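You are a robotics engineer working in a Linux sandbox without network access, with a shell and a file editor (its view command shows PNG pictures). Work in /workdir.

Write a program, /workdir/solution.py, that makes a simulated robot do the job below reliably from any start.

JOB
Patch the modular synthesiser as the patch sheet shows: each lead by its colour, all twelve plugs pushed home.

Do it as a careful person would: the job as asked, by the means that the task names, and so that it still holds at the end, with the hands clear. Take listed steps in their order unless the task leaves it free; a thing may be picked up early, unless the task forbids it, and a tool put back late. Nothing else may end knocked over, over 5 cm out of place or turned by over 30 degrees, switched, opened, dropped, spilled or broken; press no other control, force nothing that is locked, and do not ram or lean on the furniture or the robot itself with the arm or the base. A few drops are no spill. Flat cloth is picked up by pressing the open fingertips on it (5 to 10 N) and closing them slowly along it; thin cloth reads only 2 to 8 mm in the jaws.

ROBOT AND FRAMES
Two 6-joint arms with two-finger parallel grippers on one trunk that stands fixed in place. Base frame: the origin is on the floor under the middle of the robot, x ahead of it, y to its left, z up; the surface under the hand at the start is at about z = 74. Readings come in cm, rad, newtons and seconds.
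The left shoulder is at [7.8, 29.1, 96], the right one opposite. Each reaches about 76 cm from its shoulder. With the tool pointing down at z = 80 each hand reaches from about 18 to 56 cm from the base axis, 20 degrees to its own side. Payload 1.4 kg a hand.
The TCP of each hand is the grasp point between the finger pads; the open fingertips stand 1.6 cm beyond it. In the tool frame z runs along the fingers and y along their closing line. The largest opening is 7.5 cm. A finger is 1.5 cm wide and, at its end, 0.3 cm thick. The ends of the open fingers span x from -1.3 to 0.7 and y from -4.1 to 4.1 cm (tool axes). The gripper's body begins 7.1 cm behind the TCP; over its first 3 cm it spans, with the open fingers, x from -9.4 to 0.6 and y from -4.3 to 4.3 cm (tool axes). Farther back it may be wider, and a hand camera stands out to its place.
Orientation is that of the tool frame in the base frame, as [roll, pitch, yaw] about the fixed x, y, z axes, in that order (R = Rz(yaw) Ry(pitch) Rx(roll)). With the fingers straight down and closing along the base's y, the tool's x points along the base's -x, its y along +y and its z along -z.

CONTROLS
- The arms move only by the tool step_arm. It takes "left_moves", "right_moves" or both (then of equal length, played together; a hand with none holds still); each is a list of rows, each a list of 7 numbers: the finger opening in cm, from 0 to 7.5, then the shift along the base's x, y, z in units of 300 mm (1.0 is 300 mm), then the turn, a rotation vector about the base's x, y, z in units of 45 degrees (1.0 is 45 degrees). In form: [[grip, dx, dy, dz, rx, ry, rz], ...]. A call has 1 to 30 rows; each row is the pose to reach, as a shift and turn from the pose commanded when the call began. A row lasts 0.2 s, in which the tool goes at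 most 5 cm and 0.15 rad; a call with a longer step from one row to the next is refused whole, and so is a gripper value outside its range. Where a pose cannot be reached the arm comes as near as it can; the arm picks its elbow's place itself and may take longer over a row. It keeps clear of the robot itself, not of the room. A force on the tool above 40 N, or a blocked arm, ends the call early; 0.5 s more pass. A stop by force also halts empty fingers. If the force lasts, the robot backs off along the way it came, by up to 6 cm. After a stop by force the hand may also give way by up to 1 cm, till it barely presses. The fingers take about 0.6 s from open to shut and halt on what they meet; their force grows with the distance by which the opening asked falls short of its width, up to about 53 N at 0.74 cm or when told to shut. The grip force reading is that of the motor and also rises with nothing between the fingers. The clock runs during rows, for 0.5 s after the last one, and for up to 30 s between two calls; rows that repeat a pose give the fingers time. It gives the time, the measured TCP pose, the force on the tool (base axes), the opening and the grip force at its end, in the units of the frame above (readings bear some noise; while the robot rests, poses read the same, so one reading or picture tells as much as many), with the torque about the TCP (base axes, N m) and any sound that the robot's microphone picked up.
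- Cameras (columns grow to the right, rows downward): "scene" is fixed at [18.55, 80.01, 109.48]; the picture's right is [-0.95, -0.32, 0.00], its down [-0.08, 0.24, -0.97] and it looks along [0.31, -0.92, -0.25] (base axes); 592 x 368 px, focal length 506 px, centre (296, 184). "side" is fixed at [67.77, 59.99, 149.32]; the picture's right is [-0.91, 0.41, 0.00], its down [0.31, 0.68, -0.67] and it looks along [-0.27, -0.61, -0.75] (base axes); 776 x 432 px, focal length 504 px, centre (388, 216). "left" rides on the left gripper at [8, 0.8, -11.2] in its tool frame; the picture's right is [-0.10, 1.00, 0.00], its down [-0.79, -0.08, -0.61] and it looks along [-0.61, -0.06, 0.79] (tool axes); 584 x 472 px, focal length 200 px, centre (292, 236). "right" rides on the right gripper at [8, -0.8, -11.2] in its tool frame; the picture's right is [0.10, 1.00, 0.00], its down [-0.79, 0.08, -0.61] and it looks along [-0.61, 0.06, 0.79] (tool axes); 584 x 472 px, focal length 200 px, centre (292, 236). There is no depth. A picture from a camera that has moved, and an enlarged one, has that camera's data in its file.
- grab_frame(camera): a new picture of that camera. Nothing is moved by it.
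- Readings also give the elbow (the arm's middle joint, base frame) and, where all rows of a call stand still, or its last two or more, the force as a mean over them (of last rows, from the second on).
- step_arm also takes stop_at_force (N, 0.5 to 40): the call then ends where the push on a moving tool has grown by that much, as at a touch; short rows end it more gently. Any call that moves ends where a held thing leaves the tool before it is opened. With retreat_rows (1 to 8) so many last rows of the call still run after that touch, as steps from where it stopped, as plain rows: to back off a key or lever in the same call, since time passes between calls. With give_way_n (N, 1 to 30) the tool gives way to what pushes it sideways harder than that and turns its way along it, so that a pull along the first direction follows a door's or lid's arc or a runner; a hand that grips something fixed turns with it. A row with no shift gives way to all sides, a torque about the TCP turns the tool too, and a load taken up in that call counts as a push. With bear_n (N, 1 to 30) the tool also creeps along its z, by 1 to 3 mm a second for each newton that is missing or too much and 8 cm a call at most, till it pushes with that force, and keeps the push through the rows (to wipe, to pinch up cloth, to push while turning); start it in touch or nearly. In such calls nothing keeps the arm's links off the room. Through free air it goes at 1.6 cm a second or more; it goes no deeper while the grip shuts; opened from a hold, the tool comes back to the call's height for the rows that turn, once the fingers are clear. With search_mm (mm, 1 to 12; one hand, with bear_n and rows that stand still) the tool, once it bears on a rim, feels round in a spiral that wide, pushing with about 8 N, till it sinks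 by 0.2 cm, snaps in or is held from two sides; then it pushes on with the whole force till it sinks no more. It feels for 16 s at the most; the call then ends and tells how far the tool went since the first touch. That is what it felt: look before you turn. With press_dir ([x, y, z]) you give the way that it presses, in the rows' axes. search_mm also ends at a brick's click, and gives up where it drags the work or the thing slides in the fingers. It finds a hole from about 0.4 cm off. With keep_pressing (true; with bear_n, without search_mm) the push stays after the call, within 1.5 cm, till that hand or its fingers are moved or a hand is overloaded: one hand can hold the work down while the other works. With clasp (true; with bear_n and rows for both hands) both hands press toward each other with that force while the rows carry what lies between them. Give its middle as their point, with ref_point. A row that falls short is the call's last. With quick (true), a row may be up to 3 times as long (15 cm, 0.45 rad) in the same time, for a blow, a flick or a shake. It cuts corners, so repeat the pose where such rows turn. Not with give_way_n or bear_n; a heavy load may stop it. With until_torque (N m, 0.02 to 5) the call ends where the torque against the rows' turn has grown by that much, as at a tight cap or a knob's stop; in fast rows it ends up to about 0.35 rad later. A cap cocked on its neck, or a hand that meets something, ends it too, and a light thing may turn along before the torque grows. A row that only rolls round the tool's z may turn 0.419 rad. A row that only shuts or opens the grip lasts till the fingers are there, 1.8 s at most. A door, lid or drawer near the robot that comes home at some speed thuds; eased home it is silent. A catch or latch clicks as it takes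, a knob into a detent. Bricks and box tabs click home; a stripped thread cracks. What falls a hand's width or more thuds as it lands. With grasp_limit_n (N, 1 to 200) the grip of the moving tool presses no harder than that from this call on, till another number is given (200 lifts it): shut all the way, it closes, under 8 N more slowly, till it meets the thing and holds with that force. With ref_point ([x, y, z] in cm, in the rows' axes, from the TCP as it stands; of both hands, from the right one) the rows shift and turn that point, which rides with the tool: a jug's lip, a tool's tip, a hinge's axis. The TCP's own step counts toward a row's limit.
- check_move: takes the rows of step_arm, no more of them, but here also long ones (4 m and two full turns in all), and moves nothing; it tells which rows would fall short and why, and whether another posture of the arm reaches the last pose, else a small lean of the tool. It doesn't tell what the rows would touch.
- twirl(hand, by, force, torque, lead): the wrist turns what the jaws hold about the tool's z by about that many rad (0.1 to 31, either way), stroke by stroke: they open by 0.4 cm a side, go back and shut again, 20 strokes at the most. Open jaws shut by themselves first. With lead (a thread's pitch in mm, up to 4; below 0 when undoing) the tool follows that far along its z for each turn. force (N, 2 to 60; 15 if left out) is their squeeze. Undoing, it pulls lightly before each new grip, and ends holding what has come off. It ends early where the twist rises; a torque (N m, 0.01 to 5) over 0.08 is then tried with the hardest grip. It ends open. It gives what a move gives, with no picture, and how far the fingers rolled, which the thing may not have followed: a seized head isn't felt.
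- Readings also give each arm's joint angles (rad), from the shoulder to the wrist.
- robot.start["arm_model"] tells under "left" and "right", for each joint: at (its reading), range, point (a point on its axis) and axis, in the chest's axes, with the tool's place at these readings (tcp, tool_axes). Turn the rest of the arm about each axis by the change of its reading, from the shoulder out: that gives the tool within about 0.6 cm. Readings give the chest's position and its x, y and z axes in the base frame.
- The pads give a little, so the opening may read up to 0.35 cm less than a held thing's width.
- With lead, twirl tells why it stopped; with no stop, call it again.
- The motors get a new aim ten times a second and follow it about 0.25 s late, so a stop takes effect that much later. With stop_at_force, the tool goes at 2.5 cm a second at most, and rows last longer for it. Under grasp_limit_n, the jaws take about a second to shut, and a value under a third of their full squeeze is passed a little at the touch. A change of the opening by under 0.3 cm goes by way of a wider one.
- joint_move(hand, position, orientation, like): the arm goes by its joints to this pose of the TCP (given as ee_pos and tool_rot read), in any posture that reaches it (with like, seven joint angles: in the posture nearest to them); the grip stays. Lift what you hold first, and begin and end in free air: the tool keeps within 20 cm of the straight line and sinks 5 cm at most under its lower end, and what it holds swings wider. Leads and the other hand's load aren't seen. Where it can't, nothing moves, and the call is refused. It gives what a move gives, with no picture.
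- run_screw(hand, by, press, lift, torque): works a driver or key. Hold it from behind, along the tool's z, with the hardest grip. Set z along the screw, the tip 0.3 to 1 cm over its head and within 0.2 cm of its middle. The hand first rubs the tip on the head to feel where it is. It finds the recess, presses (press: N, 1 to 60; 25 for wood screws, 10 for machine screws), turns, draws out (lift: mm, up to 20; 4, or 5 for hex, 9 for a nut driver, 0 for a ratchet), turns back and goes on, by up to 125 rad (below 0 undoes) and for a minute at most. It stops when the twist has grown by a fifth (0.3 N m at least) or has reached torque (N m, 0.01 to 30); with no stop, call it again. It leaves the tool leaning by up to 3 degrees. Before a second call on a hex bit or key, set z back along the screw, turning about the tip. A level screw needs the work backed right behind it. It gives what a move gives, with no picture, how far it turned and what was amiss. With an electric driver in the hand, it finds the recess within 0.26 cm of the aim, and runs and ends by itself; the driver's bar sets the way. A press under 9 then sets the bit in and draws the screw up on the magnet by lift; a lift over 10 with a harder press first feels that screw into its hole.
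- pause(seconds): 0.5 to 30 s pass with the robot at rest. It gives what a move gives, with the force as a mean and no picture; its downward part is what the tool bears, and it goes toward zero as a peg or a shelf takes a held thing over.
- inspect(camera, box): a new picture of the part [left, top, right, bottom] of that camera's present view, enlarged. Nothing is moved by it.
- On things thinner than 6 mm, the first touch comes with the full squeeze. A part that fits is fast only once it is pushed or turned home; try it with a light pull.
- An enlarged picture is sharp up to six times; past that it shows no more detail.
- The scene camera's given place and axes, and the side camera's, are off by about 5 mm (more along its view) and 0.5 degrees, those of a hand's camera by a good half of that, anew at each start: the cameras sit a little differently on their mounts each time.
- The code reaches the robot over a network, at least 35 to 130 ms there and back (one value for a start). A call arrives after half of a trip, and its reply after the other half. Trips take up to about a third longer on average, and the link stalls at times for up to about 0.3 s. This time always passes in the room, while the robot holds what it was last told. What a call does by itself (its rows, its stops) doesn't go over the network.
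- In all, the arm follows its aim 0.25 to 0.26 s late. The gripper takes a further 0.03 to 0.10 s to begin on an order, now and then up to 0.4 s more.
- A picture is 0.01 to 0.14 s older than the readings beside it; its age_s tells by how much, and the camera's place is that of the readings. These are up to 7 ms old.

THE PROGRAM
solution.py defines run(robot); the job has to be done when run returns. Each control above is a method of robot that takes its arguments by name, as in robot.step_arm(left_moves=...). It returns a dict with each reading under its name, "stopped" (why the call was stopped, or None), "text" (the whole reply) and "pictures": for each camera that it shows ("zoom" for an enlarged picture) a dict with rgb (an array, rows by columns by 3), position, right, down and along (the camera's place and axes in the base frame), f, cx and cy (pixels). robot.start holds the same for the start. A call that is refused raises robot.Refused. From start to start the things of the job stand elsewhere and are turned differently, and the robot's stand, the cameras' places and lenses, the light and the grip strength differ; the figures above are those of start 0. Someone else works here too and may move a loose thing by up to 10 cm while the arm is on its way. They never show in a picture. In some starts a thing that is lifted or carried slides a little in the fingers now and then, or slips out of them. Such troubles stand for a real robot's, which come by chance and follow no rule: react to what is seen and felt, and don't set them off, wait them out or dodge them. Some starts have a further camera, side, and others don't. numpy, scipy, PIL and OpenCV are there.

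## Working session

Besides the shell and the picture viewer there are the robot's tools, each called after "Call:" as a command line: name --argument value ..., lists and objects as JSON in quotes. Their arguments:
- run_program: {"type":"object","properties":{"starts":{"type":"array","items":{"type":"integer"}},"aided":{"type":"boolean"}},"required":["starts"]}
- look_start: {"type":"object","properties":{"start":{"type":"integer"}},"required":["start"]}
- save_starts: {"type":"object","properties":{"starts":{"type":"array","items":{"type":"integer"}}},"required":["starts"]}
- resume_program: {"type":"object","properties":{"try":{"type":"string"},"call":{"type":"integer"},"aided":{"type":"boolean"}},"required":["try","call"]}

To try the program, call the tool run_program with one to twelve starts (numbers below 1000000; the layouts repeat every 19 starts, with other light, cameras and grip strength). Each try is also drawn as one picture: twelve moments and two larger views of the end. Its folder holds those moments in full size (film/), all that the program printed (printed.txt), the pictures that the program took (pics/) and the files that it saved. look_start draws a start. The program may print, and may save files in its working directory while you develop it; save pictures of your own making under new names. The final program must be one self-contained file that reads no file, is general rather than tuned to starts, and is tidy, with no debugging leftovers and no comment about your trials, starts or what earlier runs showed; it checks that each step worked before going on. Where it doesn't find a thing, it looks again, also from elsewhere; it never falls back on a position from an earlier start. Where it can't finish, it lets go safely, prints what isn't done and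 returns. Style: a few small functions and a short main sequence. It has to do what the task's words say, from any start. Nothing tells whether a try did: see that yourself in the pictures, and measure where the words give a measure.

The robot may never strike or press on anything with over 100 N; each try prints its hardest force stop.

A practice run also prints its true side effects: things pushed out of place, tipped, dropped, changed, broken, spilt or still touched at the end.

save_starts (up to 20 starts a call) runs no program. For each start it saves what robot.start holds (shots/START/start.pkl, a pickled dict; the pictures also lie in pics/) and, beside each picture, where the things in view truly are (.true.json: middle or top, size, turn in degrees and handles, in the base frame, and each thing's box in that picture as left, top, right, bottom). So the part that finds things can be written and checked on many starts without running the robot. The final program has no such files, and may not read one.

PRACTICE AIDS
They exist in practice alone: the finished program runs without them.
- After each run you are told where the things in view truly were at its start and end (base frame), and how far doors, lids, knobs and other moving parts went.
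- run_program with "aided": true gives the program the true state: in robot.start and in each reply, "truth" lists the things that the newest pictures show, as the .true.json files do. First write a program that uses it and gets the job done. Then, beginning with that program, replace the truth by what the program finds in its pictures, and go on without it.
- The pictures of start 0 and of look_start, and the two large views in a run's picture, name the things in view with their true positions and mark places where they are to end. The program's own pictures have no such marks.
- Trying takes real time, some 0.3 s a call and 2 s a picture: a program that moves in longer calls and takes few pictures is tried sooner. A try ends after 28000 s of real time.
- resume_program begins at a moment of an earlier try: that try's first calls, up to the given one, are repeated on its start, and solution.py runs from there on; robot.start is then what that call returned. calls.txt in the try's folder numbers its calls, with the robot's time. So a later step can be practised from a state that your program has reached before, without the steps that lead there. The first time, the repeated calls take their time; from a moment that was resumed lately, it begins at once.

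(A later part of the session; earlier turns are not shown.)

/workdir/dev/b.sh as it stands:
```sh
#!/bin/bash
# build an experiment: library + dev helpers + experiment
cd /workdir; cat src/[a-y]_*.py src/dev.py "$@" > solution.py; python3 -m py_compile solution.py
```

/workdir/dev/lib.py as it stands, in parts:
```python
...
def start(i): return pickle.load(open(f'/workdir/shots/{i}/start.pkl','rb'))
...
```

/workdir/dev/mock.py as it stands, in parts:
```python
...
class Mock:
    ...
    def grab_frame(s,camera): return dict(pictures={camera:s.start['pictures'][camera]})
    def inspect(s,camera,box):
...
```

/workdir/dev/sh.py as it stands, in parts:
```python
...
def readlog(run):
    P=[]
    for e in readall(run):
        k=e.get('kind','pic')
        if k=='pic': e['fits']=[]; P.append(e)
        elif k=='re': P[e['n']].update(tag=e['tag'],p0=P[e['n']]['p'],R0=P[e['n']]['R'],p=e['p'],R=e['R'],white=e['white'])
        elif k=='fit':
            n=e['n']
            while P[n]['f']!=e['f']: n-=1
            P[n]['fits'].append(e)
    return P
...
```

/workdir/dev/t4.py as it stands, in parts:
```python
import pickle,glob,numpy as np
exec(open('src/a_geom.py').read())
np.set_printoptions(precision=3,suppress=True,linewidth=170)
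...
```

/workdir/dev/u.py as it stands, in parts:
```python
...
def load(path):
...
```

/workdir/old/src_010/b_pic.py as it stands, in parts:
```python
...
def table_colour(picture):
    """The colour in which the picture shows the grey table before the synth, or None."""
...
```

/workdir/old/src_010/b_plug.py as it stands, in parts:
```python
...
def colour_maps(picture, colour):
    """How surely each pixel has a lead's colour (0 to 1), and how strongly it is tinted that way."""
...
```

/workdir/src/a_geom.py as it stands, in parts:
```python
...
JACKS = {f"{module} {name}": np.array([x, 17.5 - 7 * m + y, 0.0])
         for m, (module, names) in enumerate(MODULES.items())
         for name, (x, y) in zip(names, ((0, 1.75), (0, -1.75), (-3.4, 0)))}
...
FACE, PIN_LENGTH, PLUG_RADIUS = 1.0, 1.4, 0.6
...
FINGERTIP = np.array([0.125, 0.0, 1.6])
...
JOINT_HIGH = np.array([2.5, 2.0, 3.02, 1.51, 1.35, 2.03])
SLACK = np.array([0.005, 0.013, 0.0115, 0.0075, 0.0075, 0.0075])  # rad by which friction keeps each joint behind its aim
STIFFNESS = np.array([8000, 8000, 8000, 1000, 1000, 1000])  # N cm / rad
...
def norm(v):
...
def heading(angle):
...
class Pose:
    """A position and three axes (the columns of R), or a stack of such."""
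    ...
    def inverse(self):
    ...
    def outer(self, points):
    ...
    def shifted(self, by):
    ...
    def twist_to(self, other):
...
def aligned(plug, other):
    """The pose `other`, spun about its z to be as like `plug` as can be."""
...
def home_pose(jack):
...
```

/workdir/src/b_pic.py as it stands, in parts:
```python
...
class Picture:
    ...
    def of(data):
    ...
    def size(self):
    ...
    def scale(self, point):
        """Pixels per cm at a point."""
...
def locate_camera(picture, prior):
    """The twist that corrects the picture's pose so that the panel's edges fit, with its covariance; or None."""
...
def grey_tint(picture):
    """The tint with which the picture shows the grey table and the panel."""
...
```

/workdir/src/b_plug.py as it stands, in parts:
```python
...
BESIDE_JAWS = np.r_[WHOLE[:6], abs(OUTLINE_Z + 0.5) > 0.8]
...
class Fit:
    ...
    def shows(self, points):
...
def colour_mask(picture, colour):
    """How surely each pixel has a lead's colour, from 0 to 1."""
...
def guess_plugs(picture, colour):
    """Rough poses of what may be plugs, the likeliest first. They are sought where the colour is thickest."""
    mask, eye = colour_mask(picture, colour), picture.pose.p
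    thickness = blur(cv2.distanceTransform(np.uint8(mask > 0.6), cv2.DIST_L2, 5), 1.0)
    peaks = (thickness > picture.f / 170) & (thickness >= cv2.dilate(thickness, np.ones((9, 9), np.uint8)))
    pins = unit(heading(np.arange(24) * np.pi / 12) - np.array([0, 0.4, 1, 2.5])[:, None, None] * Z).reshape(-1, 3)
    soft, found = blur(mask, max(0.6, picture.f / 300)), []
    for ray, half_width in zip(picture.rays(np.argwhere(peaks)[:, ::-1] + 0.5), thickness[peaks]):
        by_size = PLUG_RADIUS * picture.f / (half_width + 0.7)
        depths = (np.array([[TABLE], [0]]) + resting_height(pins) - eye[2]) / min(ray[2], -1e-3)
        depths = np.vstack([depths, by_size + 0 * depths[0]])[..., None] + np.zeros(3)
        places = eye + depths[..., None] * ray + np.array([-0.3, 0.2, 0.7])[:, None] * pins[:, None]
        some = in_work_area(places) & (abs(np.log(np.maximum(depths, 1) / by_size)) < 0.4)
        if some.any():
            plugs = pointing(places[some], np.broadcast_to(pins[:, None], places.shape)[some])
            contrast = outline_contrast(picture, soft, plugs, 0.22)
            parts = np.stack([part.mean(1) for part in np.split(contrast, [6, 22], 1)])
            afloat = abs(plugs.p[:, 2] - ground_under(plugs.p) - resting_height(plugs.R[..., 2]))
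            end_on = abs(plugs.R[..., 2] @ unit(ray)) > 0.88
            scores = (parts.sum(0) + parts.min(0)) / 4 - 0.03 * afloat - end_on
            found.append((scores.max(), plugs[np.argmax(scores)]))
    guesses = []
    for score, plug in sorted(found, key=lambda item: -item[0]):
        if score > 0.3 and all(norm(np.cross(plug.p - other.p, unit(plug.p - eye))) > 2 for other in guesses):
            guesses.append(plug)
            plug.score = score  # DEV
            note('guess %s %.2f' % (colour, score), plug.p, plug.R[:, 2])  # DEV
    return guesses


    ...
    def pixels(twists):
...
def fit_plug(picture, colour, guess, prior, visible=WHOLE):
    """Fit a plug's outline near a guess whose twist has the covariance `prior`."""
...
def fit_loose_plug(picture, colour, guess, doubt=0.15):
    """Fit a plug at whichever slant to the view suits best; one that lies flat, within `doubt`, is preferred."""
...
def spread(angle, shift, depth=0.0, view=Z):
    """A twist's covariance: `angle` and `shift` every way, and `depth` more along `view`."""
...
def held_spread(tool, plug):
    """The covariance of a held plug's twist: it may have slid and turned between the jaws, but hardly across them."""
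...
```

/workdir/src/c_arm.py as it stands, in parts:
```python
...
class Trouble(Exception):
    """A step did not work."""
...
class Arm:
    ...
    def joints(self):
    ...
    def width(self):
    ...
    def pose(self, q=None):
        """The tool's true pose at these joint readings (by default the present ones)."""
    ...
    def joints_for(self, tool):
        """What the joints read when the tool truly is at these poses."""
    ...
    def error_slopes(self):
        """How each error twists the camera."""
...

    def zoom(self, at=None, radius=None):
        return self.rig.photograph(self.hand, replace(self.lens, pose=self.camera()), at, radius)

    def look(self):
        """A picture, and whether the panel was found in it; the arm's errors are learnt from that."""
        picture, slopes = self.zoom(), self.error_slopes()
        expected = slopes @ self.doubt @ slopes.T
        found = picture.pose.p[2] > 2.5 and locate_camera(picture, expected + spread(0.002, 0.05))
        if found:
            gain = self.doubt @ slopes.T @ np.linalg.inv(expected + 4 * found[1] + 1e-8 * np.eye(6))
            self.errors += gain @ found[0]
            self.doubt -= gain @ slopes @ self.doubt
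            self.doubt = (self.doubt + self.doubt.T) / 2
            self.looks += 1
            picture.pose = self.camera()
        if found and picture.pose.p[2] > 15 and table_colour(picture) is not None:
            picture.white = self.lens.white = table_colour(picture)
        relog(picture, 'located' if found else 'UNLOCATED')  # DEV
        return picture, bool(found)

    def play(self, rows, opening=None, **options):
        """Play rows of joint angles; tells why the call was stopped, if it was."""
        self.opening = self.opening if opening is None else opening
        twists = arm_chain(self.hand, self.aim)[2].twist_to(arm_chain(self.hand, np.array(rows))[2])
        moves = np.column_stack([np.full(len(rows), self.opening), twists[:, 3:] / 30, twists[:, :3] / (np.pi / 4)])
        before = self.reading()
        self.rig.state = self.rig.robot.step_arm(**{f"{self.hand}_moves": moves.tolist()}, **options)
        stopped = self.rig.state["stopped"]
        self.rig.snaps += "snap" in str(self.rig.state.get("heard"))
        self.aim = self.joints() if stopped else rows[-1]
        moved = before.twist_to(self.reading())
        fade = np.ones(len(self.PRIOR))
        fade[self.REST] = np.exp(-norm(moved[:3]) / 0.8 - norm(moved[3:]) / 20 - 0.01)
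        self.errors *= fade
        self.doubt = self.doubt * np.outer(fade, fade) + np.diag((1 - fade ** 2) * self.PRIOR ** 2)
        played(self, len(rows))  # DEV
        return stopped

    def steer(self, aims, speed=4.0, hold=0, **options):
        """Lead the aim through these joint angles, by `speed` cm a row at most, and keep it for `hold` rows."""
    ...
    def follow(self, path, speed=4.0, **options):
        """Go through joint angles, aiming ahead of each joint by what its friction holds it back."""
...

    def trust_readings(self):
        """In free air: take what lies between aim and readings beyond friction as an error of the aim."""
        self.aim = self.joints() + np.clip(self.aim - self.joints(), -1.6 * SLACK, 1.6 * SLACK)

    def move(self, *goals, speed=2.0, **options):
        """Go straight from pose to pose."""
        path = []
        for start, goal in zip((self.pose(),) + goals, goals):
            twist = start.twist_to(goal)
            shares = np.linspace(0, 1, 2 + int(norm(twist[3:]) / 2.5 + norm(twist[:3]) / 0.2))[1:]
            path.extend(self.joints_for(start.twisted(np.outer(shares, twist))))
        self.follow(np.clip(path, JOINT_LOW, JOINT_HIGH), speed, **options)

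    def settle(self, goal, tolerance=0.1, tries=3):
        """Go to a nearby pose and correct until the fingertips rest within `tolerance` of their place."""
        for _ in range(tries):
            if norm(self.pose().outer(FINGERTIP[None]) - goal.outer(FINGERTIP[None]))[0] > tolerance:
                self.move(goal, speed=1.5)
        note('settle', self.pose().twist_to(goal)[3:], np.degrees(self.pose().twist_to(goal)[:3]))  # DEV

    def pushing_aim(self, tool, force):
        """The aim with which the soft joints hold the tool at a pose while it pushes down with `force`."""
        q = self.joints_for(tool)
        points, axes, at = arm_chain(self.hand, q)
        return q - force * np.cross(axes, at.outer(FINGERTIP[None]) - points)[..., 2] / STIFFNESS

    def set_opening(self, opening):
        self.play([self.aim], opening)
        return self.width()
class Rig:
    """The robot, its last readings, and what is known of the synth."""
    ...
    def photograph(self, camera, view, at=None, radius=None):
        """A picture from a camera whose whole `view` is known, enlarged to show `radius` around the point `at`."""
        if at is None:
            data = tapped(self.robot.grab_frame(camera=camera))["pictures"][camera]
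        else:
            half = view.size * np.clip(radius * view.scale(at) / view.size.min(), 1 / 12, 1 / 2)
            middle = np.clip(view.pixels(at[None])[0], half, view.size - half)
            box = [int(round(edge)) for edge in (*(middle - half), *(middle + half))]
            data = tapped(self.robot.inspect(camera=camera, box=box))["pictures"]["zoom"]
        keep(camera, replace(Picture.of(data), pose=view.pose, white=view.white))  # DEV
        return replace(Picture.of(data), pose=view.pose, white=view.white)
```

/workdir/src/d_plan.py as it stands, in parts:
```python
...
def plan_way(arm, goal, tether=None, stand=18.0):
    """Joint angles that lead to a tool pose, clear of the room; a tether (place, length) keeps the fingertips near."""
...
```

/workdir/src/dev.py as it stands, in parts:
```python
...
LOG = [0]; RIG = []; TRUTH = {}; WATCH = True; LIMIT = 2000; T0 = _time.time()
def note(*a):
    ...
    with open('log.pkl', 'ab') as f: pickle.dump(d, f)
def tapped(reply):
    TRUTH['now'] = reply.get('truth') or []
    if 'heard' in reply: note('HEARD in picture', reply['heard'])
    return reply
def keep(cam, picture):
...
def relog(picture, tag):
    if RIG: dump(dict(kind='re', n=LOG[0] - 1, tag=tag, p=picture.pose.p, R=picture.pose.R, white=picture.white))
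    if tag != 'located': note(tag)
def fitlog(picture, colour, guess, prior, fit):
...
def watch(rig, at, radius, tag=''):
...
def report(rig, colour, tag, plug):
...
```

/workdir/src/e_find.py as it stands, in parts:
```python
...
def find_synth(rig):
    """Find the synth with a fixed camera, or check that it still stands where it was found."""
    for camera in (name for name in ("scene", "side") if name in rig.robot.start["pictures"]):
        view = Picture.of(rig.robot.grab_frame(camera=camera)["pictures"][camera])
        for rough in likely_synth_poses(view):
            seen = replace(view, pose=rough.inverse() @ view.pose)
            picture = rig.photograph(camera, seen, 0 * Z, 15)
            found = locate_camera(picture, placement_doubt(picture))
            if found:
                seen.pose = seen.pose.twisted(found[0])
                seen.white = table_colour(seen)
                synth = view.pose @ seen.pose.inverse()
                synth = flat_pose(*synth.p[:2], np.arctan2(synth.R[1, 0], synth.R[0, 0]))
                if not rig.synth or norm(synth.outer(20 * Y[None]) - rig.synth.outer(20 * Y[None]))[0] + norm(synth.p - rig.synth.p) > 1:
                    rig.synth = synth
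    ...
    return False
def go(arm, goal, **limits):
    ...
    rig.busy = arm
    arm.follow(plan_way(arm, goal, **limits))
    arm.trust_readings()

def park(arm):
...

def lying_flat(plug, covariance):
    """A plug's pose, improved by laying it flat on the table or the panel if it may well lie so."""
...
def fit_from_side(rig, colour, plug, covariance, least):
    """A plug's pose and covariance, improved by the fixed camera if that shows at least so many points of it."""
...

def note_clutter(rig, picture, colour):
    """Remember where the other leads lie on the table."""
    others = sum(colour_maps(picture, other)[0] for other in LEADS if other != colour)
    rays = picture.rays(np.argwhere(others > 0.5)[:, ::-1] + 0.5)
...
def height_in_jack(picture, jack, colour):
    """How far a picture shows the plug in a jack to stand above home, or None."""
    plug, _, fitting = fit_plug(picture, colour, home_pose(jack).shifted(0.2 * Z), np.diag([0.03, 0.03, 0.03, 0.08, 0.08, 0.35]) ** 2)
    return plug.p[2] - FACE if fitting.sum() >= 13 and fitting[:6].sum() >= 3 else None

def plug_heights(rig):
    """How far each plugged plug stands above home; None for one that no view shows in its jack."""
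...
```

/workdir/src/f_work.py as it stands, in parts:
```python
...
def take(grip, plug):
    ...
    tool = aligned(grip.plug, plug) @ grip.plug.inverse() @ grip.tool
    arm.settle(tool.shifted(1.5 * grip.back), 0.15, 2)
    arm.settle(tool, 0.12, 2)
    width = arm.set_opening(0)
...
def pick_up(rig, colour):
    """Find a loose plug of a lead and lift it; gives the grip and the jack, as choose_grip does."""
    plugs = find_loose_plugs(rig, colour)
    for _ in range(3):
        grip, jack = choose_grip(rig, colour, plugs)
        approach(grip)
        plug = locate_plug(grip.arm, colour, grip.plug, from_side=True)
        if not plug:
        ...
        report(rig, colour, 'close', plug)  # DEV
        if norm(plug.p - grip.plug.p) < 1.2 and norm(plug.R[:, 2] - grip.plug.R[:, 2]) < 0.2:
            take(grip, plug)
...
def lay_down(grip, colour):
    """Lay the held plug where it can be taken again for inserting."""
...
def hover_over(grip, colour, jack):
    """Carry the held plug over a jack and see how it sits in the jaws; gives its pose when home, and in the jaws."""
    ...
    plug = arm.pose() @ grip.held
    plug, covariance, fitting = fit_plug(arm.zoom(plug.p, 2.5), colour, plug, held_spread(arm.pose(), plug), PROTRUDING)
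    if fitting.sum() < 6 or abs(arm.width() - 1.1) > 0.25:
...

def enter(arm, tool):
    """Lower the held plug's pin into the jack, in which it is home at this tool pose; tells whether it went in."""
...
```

View /workdir/view/a.png

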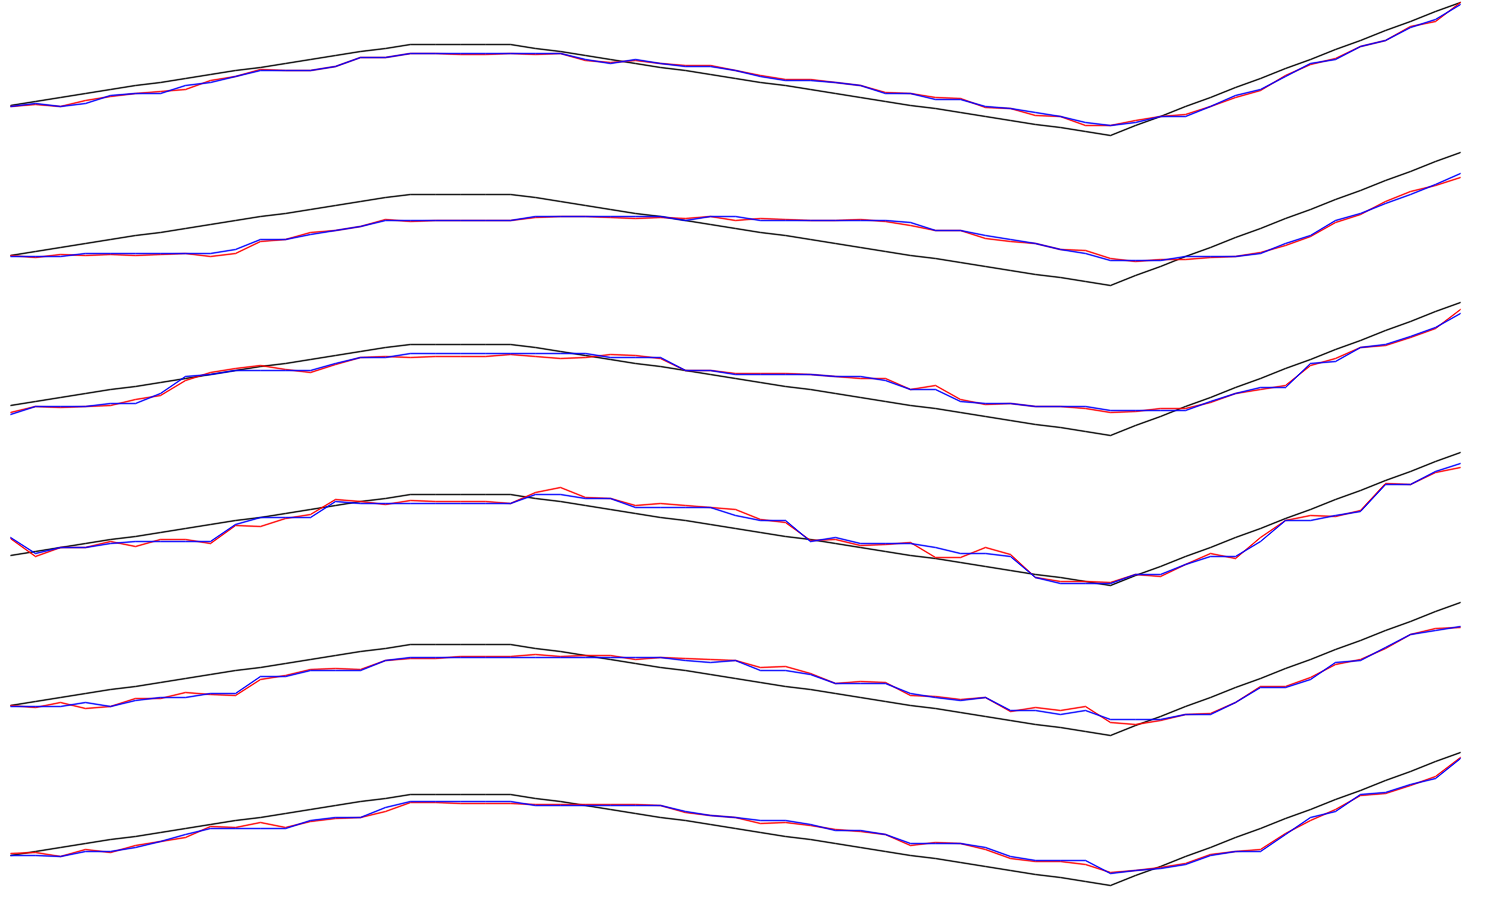

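```bash
cd /workdir; python3 - <<'E'
def edit(path, *pairs):
    s=open(path).read()
    for a,b in pairs:
        if isinstance(a,tuple):
            i=s.index(a[0]); j=s.index(a[1],i+1) if a[1] else len(s); s=s[:i]+b+s[j:]
        else:
            assert a in s,(path,a); s=s.replace(a,b)
    open(path,'w').write(s)
open('/workdir/dev/ed.py','w').write('''def edit(path, *pairs):
    path='/workdir/src/'+path if '/' not in path else path
    s=open(path).read()
    for a,b in pairs:
        if isinstance(a,tuple):
            i=s.index(a[0]); j=s.index(a[1],i+1) if a[1] else len(s); s=s[:i]+b+s[j:]
        else:
            assert a in s,(path,a); s=s.replace(a,b)
    open(path,'w').write(s)
''')
edit('src/a_geom.py',("SLACK = np.array([0.005, 0.013, 0.0115, 0.0075, 0.0075, 0.0075])","SLACK = np.array([0.005, 0.0135, 0.009, 0.006, 0.008, 0.0065])"))
edit('src/c_arm.py',
(("    def zoom(","    def play("),'''    def zoom(self, at=None, radius=None):
        picture = self.rig.photograph(self.hand, replace(self.lens, pose=self.camera()), at, radius)
        relog(replace(picture, pose=self.camera()), '')  # DEV
        return replace(picture, pose=self.camera())

    def look(self):
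        """A picture, and whether the panel was found in it; the arm's errors are learnt from that."""
        picture, slopes = self.zoom(), self.error_slopes()
        expected = slopes @ self.doubt @ slopes.T
        found = picture.pose.p[2] > 2.5 and locate_camera(picture, expected + spread(0.002, 0.05))
        if found:
            gain = self.doubt @ slopes.T @ np.linalg.inv(expected + 4 * found[1] + 1e-8 * np.eye(6))
            self.errors += gain @ found[0]
            self.doubt -= gain @ slopes @ self.doubt
            self.doubt = (self.doubt + self.doubt.T) / 2
            self.looks += 1
            picture.pose = self.camera()
        if found and picture.pose.p[2] > 15:
            picture.white = self.lens.white = grey_tint(picture)
        relog(picture, 'located' if found else 'UNLOCATED')  # DEV
        return picture, bool(found)

'''),
(("    def trust_readings(","    def move("),'''    def rest(self):
        """Wait till the arm stands still in free air; what it then lags beyond friction is an error of the aim."""
        limit = 1.6 * SLACK + 0.005
        for _ in range(2):
            if (abs(self.aim - self.joints()) > limit).any():
                note('  rest', 1e3 * (self.aim - self.joints()))  # DEV
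                self.play([self.aim])
        self.aim = self.joints() + np.clip(self.aim - self.joints(), -limit, limit)

'''),
(("    def settle(","    def pushing_aim("),'''    def settle(self, goal, tolerance=0.1, tries=3):
        """Go to a nearby pose and correct until the fingertips rest within `tolerance` of their place."""
        def miss():
            return norm((self.pose().outer(FINGERTIP[None]) - goal.outer(FINGERTIP[None]))[0] * [1, 1, 0.6])

        self.move(goal, speed=1.5, hold=1)
        for k in range(tries):
            if miss() < tolerance:
                break
            error, lag = self.joints_for(goal) - self.joints(), self.aim - self.joints()
            ahead = np.sign(error) * np.maximum(lag * np.sign(error), SLACK)
            self.play([self.joints() + np.where(abs(error) > 0.25 * SLACK, error + ahead, lag / 2)])
        note('settle', k, '%.2f' % miss(), self.pose().twist_to(goal)[3:], np.degrees(self.pose().twist_to(goal)[:3]))  # DEV

'''),
(("        if at is None:\n            data",None),'''        if at is None:
            self.state = self.robot.grab_frame(camera=camera)
        else:
            half = view.size * np.clip(radius * view.scale(at) / view.size.min(), 1 / 12, 1 / 2)
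            middle = np.clip(view.pixels(at[None])[0], half, view.size - half)
            box = [int(round(edge)) for edge in (*(middle - half), *(middle + half))]
            self.state = self.robot.inspect(camera=camera, box=box)
        data = self.state["pictures"][camera if at is None else "zoom"]
        tapped(self.state); keep(camera, replace(Picture.of(data), pose=view.pose, white=view.white))  # DEV
        return replace(Picture.of(data), pose=view.pose, white=view.white)
'''))
edit('src/e_find.py',
("seen.white = table_colour(seen)","seen.white = grey_tint(seen)"),
("    arm.follow(plan_way(arm, goal, **limits))\n    arm.trust_readings()","    arm.follow(plan_way(arm, goal, **limits), hold=2)\n    arm.rest()"),
(("def lying_flat","def note_clutter"),'''def fit_from_side(rig, colour, plug, covariance):
    """A plug's pose, improved by the fixed camera if that shows its front end."""
    camera, view = rig.fixed
    if view.shows(view.pixels(plug.p[None]), 10)[0]:
        fit = fit_plug(rig.photograph(camera, view, plug.p, 3), colour, plug, covariance)
        if fit.shows(6):
            return fit.plug
    return plug


def locate_plug(arm, colour, rough):
    """The pose of a loose plug that the hand's camera shows near a rough pose, or None."""
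    picture = arm.zoom(rough.p, 4)
    fits = [fit_loose_plug(picture, colour, guess) for guess in guess_plugs(picture, colour)[:2]]
    return min((fit.plug for fit in fits if fit.shows(17)), key=lambda plug: norm(plug.p - rough.p), default=None)


'''),
("sum(colour_maps(picture, other)[0] for","sum(colour_mask(picture, other) for"),
(("    plug, _, fitting = fit_plug(picture, colour, home_pose","def plug_heights"),'''    fit = fit_plug(picture, colour, home_pose(jack).shifted(0.2 * Z), np.diag([0.03, 0.03, 0.03, 0.08, 0.08, 0.35]) ** 2)
    return fit.plug.p[2] - FACE if fit.shows(12) else None


'''))
edit('src/b_plug.py',("if score > 0.3 and all","if score > 0.42 and all"))
edit('src/f_work.py',
("colour, grip.plug, from_side=True)","colour, grip.plug)"),
("    for _ in range(3):\n        grip, jack = choose_grip","    for leeway in (1, 1.7, 2.4):\n        grip, jack = choose_grip"),
("if norm(plug.p - grip.plug.p) < 1.2 and norm(plug.R[:, 2] - grip.plug.R[:, 2]) < 0.2:","if norm(plug.p - grip.plug.p) < 1.2 * leeway and norm(plug.R[:, 2] - grip.plug.R[:, 2]) < 0.17 * leeway:"),
("    arm.settle(tool.shifted(1.5 * grip.back), 0.15, 2)\n    arm.settle(tool, 0.12, 2)","    arm.settle(tool.shifted(1.5 * grip.back), 0.25, 1)\n    arm.settle(tool, 0.15, 2)"),
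(("    plug, covariance, fitting = fit_plug(arm.zoom","def enter"),'''    fit = fit_plug(arm.zoom(plug.p, 2.8), colour, plug, held_spread(arm.pose(), plug), BESIDE_JAWS)
    if not fit.shows(6) or abs(arm.width() - 1.1) > 0.25:
        raise Trouble(f"the {colour} plug has slipped in the jaws")
    held = arm.pose().inverse() @ fit.plug
    report(rig, colour, 'in hand', fit.plug)  # DEV
    arm.settle(aligned(fit.plug, home).shifted(2.3 * Z) @ held.inverse(), 0.3, 1)
    plug = fit_from_side(rig, colour, arm.pose() @ held, 2 * fit.covariance + spread(0.01, 0.05))
    report(rig, colour, 'from side', plug)  # DEV
    note('held', grip.held.twist_to(arm.pose().inverse() @ plug)[3:], np.degrees(grip.held.twist_to(arm.pose().inverse() @ plug)[:3]))  # DEV
    return aligned(plug, home), arm.pose().inverse() @ plug


'''))
edit('src/dev.py',("if tag != 'located': note(tag)","if tag == 'UNLOCATED': note(tag)"))
edit('dev/sh.py',("P[e['n']].update(tag=e['tag'],","P[e['n']].update(tag=e['tag'] or P[e['n']]['tag'],"))
E
cat > dev/e8.py <<'E'
def rub(arm, tool, force, pattern, **o):
    arm.steer([arm.pushing_aim(tool.shifted(np.r_[xy, 0]), force) for xy in pattern], speed=9, **o)
def run(robot):
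    rig = Rig(robot); RIG.append(rig)
    for arm in rig.arms: park(arm)
    find_synth(rig)
    rng = np.random.default_rng(int(abs(robot.start['left_ee_pos'][1]) * 100))
    colour = ['red', 'purple', 'blue', 'yellow'][rng.integers(4)]
    for _ in range(3):
        grip, jack = pick_up(rig, colour)
        if jack: break
        lay_down(grip, colour)
    arm = grip.arm
    home, held = hover_over(grip, colour, jack)
    tool = home @ held.inverse()
    tip = held.outer(np.array([[0, 0, 2.4]]))
    def at(): return arm.pose().outer(tip)[0] - JACKS[jack]
    bias = np.zeros(3); ins = []
    for trial in range(14):
        v = (trial + rng.integers(1) + int(colour < 'q')) % 4
        off = bias + (trial > 0) * rng.uniform(.15, .38) * heading(np.array(rng.uniform(0, 6.3)))
        T = tool.shifted(off)
        arm.settle(T.shifted(1.75 * Z), 0.08, 3)
        a0 = at()
        arm.move(T.shifted(1.1 * Z), speed=0.35)
        a1 = at()
        T = arm.pose().shifted(-0.1 * Z)
        force = (2, 1, 2, 2)[v]
        arm.steer([arm.pushing_aim(T, force)], hold=1)
        a2 = at(); t0 = rig.state['clock']
        if a2[2] > -.5:
            k = np.arange(1, 21)
            if v in (0, 1): rub(arm, T, force, list((np.linspace(.35, .9, 20)[:, None] * heading(k * np.pi / 3)[:, :2])) + [[0, 0]])
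            elif v == 2: rub(arm, T, force, [s * .9 * heading(np.array(a))[:2] for a in np.arange(5) * 0.63 * 2 for s in (1, 1, -1, -1)] + [[0, 0]])
            else: rub(arm, T, force, list((np.linspace(.5, 1.4, 20)[:, None] * heading(k * np.pi / 3)[:, :2])) + [[0, 0]])
        a3 = at()
        if a3[2] > -.5: watch(rig, JACKS[jack] + Z, 2, 'miss')
        else:
            ins.append(a3 * [1, 1, 0]); bias = np.median(ins, 0)
        note('TRIAL', 'v%d' % v, 'hover', a0, 'touch', a1, 'press', a2, 'rub', a3, 'DIRECT' if a2[2] < -.5 else 'IN' if a3[2] < -.5 else 'MISS', 'w', arm.width())
        arm.steer([arm.joints()]); arm.move(Pose(arm.pose().p, tool.R).shifted((0.8 - at()[2]) * Z), speed=0.6)
    plug = arm.pose() @ held
    fit = fit_plug(arm.zoom(plug.p, 2.8), colour, plug, held_spread(arm.pose(), plug), BESIDE_JAWS)
    note('slid', plug.twist_to(fit.plug))
LIMIT = 220
E
bash dev/b.sh dev/e8.py; python3 - <<'E'
import pickle
print(pickle.load(open('/workdir/shots/0/start.pkl','rb')).keys())
E
cat dev/t21.py | head -20
```

```text
dict_keys(['stopped', 'text', 'clock', 'left_ee_pos', 'left_tool_rot', 'left_ft_force', 'left_moment', 'left_gripper_width', 'left_finger_force', 'left_joint angles', 'left_elbow', 'right_ee_pos', 'right_tool_rot', 'right_ft_force', 'right_moment', 'right_gripper_width', 'right_finger_force', 'right_joint angles', 'right_elbow', 'chest position', 'chest axes', 'pictures', 'arm_model'])
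exec(open('/workdir/dev/lib.py').read())
for r in sys.argv[1:]:
    L=readlog(r); fs=sorted(glob.glob(f'runs/{r}/pics/*.json'))
    fs=[f for f in fs if not f.split('/')[-1].startswith('000')]
    st={h:json.load(open(f'runs/{r}/pics/000_{h}.json')) for h in HANDS if glob.glob(f'runs/{r}/pics/000_{h}.json')}
    k=0; M={}
    for e in L:
        while k<len(fs) and abs(json.load(open(fs[k]))['f']-e['f'])>.01 or not (e['cam'] in fs[k] or 'zoom' in fs[k]) or not np.array_equal(cv2.imread(fs[k][:-5]+'.png')[::40,::40,::-1],img(e)[::40,::40]): k+=1
        j=json.load(open(fs[k])); k+=1
        if e['cam'] in HANDS and 'read' in e:
            C=Pose(np.array(j['position']),Rotation.from_matrix(np.array([j['right'],j['down'],j['along']]).T).as_matrix())
            m=Pose(*e['read']).inverse()@C; m0=M.setdefault(e['cam'],m)
            t=m0.twist_to(m)
            if e['tag'] or 'zoom' not in fs[k-1]: print(e['n'],e['cam'],e['tag'],round(e['clock'],1),np.degrees(t[:3]),t[3:],j.get('age_s'))
```

```bash
cd /workdir; python3 - <<'E'
exec(open('dev/ed.py').read())
edit('c_arm.py',
("self.state = self.robot.grab_frame(camera=camera)","reply = self.robot.grab_frame(camera=camera)"),
("self.state = self.robot.inspect(camera=camera, box=box)","reply = self.robot.inspect(camera=camera, box=box)"),
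('''        data = self.state["pictures"][camera if at is None else "zoom"]
        tapped(self.state);''','''        self.state = {**self.state, **reply}
        data = reply["pictures"][camera if at is None else "zoom"]
        tapped(reply);'''))
edit('dev.py',("def tapped(reply):\n","def tapped(reply):\n    if LOG[0] < 2: note('keys', [k for k in reply][:8])\n"))
E
bash dev/b.sh dev/e8.py; grep -n "trust_readings\|table_colour\|colour_maps\|lying_flat\|PROTRUDING\|CASE_END" solution.py; tail -5 solution.py; python3 - <<'E'
import ast,builtins
t=ast.parse(open('/workdir/solution.py').read())
defs={n.id for n in ast.walk(t) if isinstance(n,ast.Name) and isinstance(n.ctx,ast.Store)}|{n.name for n in ast.walk(t) if isinstance(n,(ast.FunctionDef,ast.ClassDef))}|{n.arg for n in ast.walk(t) if isinstance(n,ast.arg)}|{(a.asname or a.name) for n in ast.walk(t) if isinstance(n,(ast.Import,ast.ImportFrom)) for a in n.names}|{n.name for n in ast.walk(t) if isinstance(n,ast.ExceptHandler)}|set(dir(builtins))
print('undefined:',{n.id for n in ast.walk(t) if isinstance(n,ast.Name)}-defs)
E
```

```text
        arm.steer([arm.joints()]); arm.move(Pose(arm.pose().p, tool.R).shifted((0.8 - at()[2]) * Z), speed=0.6)
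    plug = arm.pose() @ held
    fit = fit_plug(arm.zoom(plug.p, 2.8), colour, plug, held_spread(arm.pose(), plug), BESIDE_JAWS)
    note('slid', plug.twist_to(fit.plug))
LIMIT = 220
undefined: set()
```

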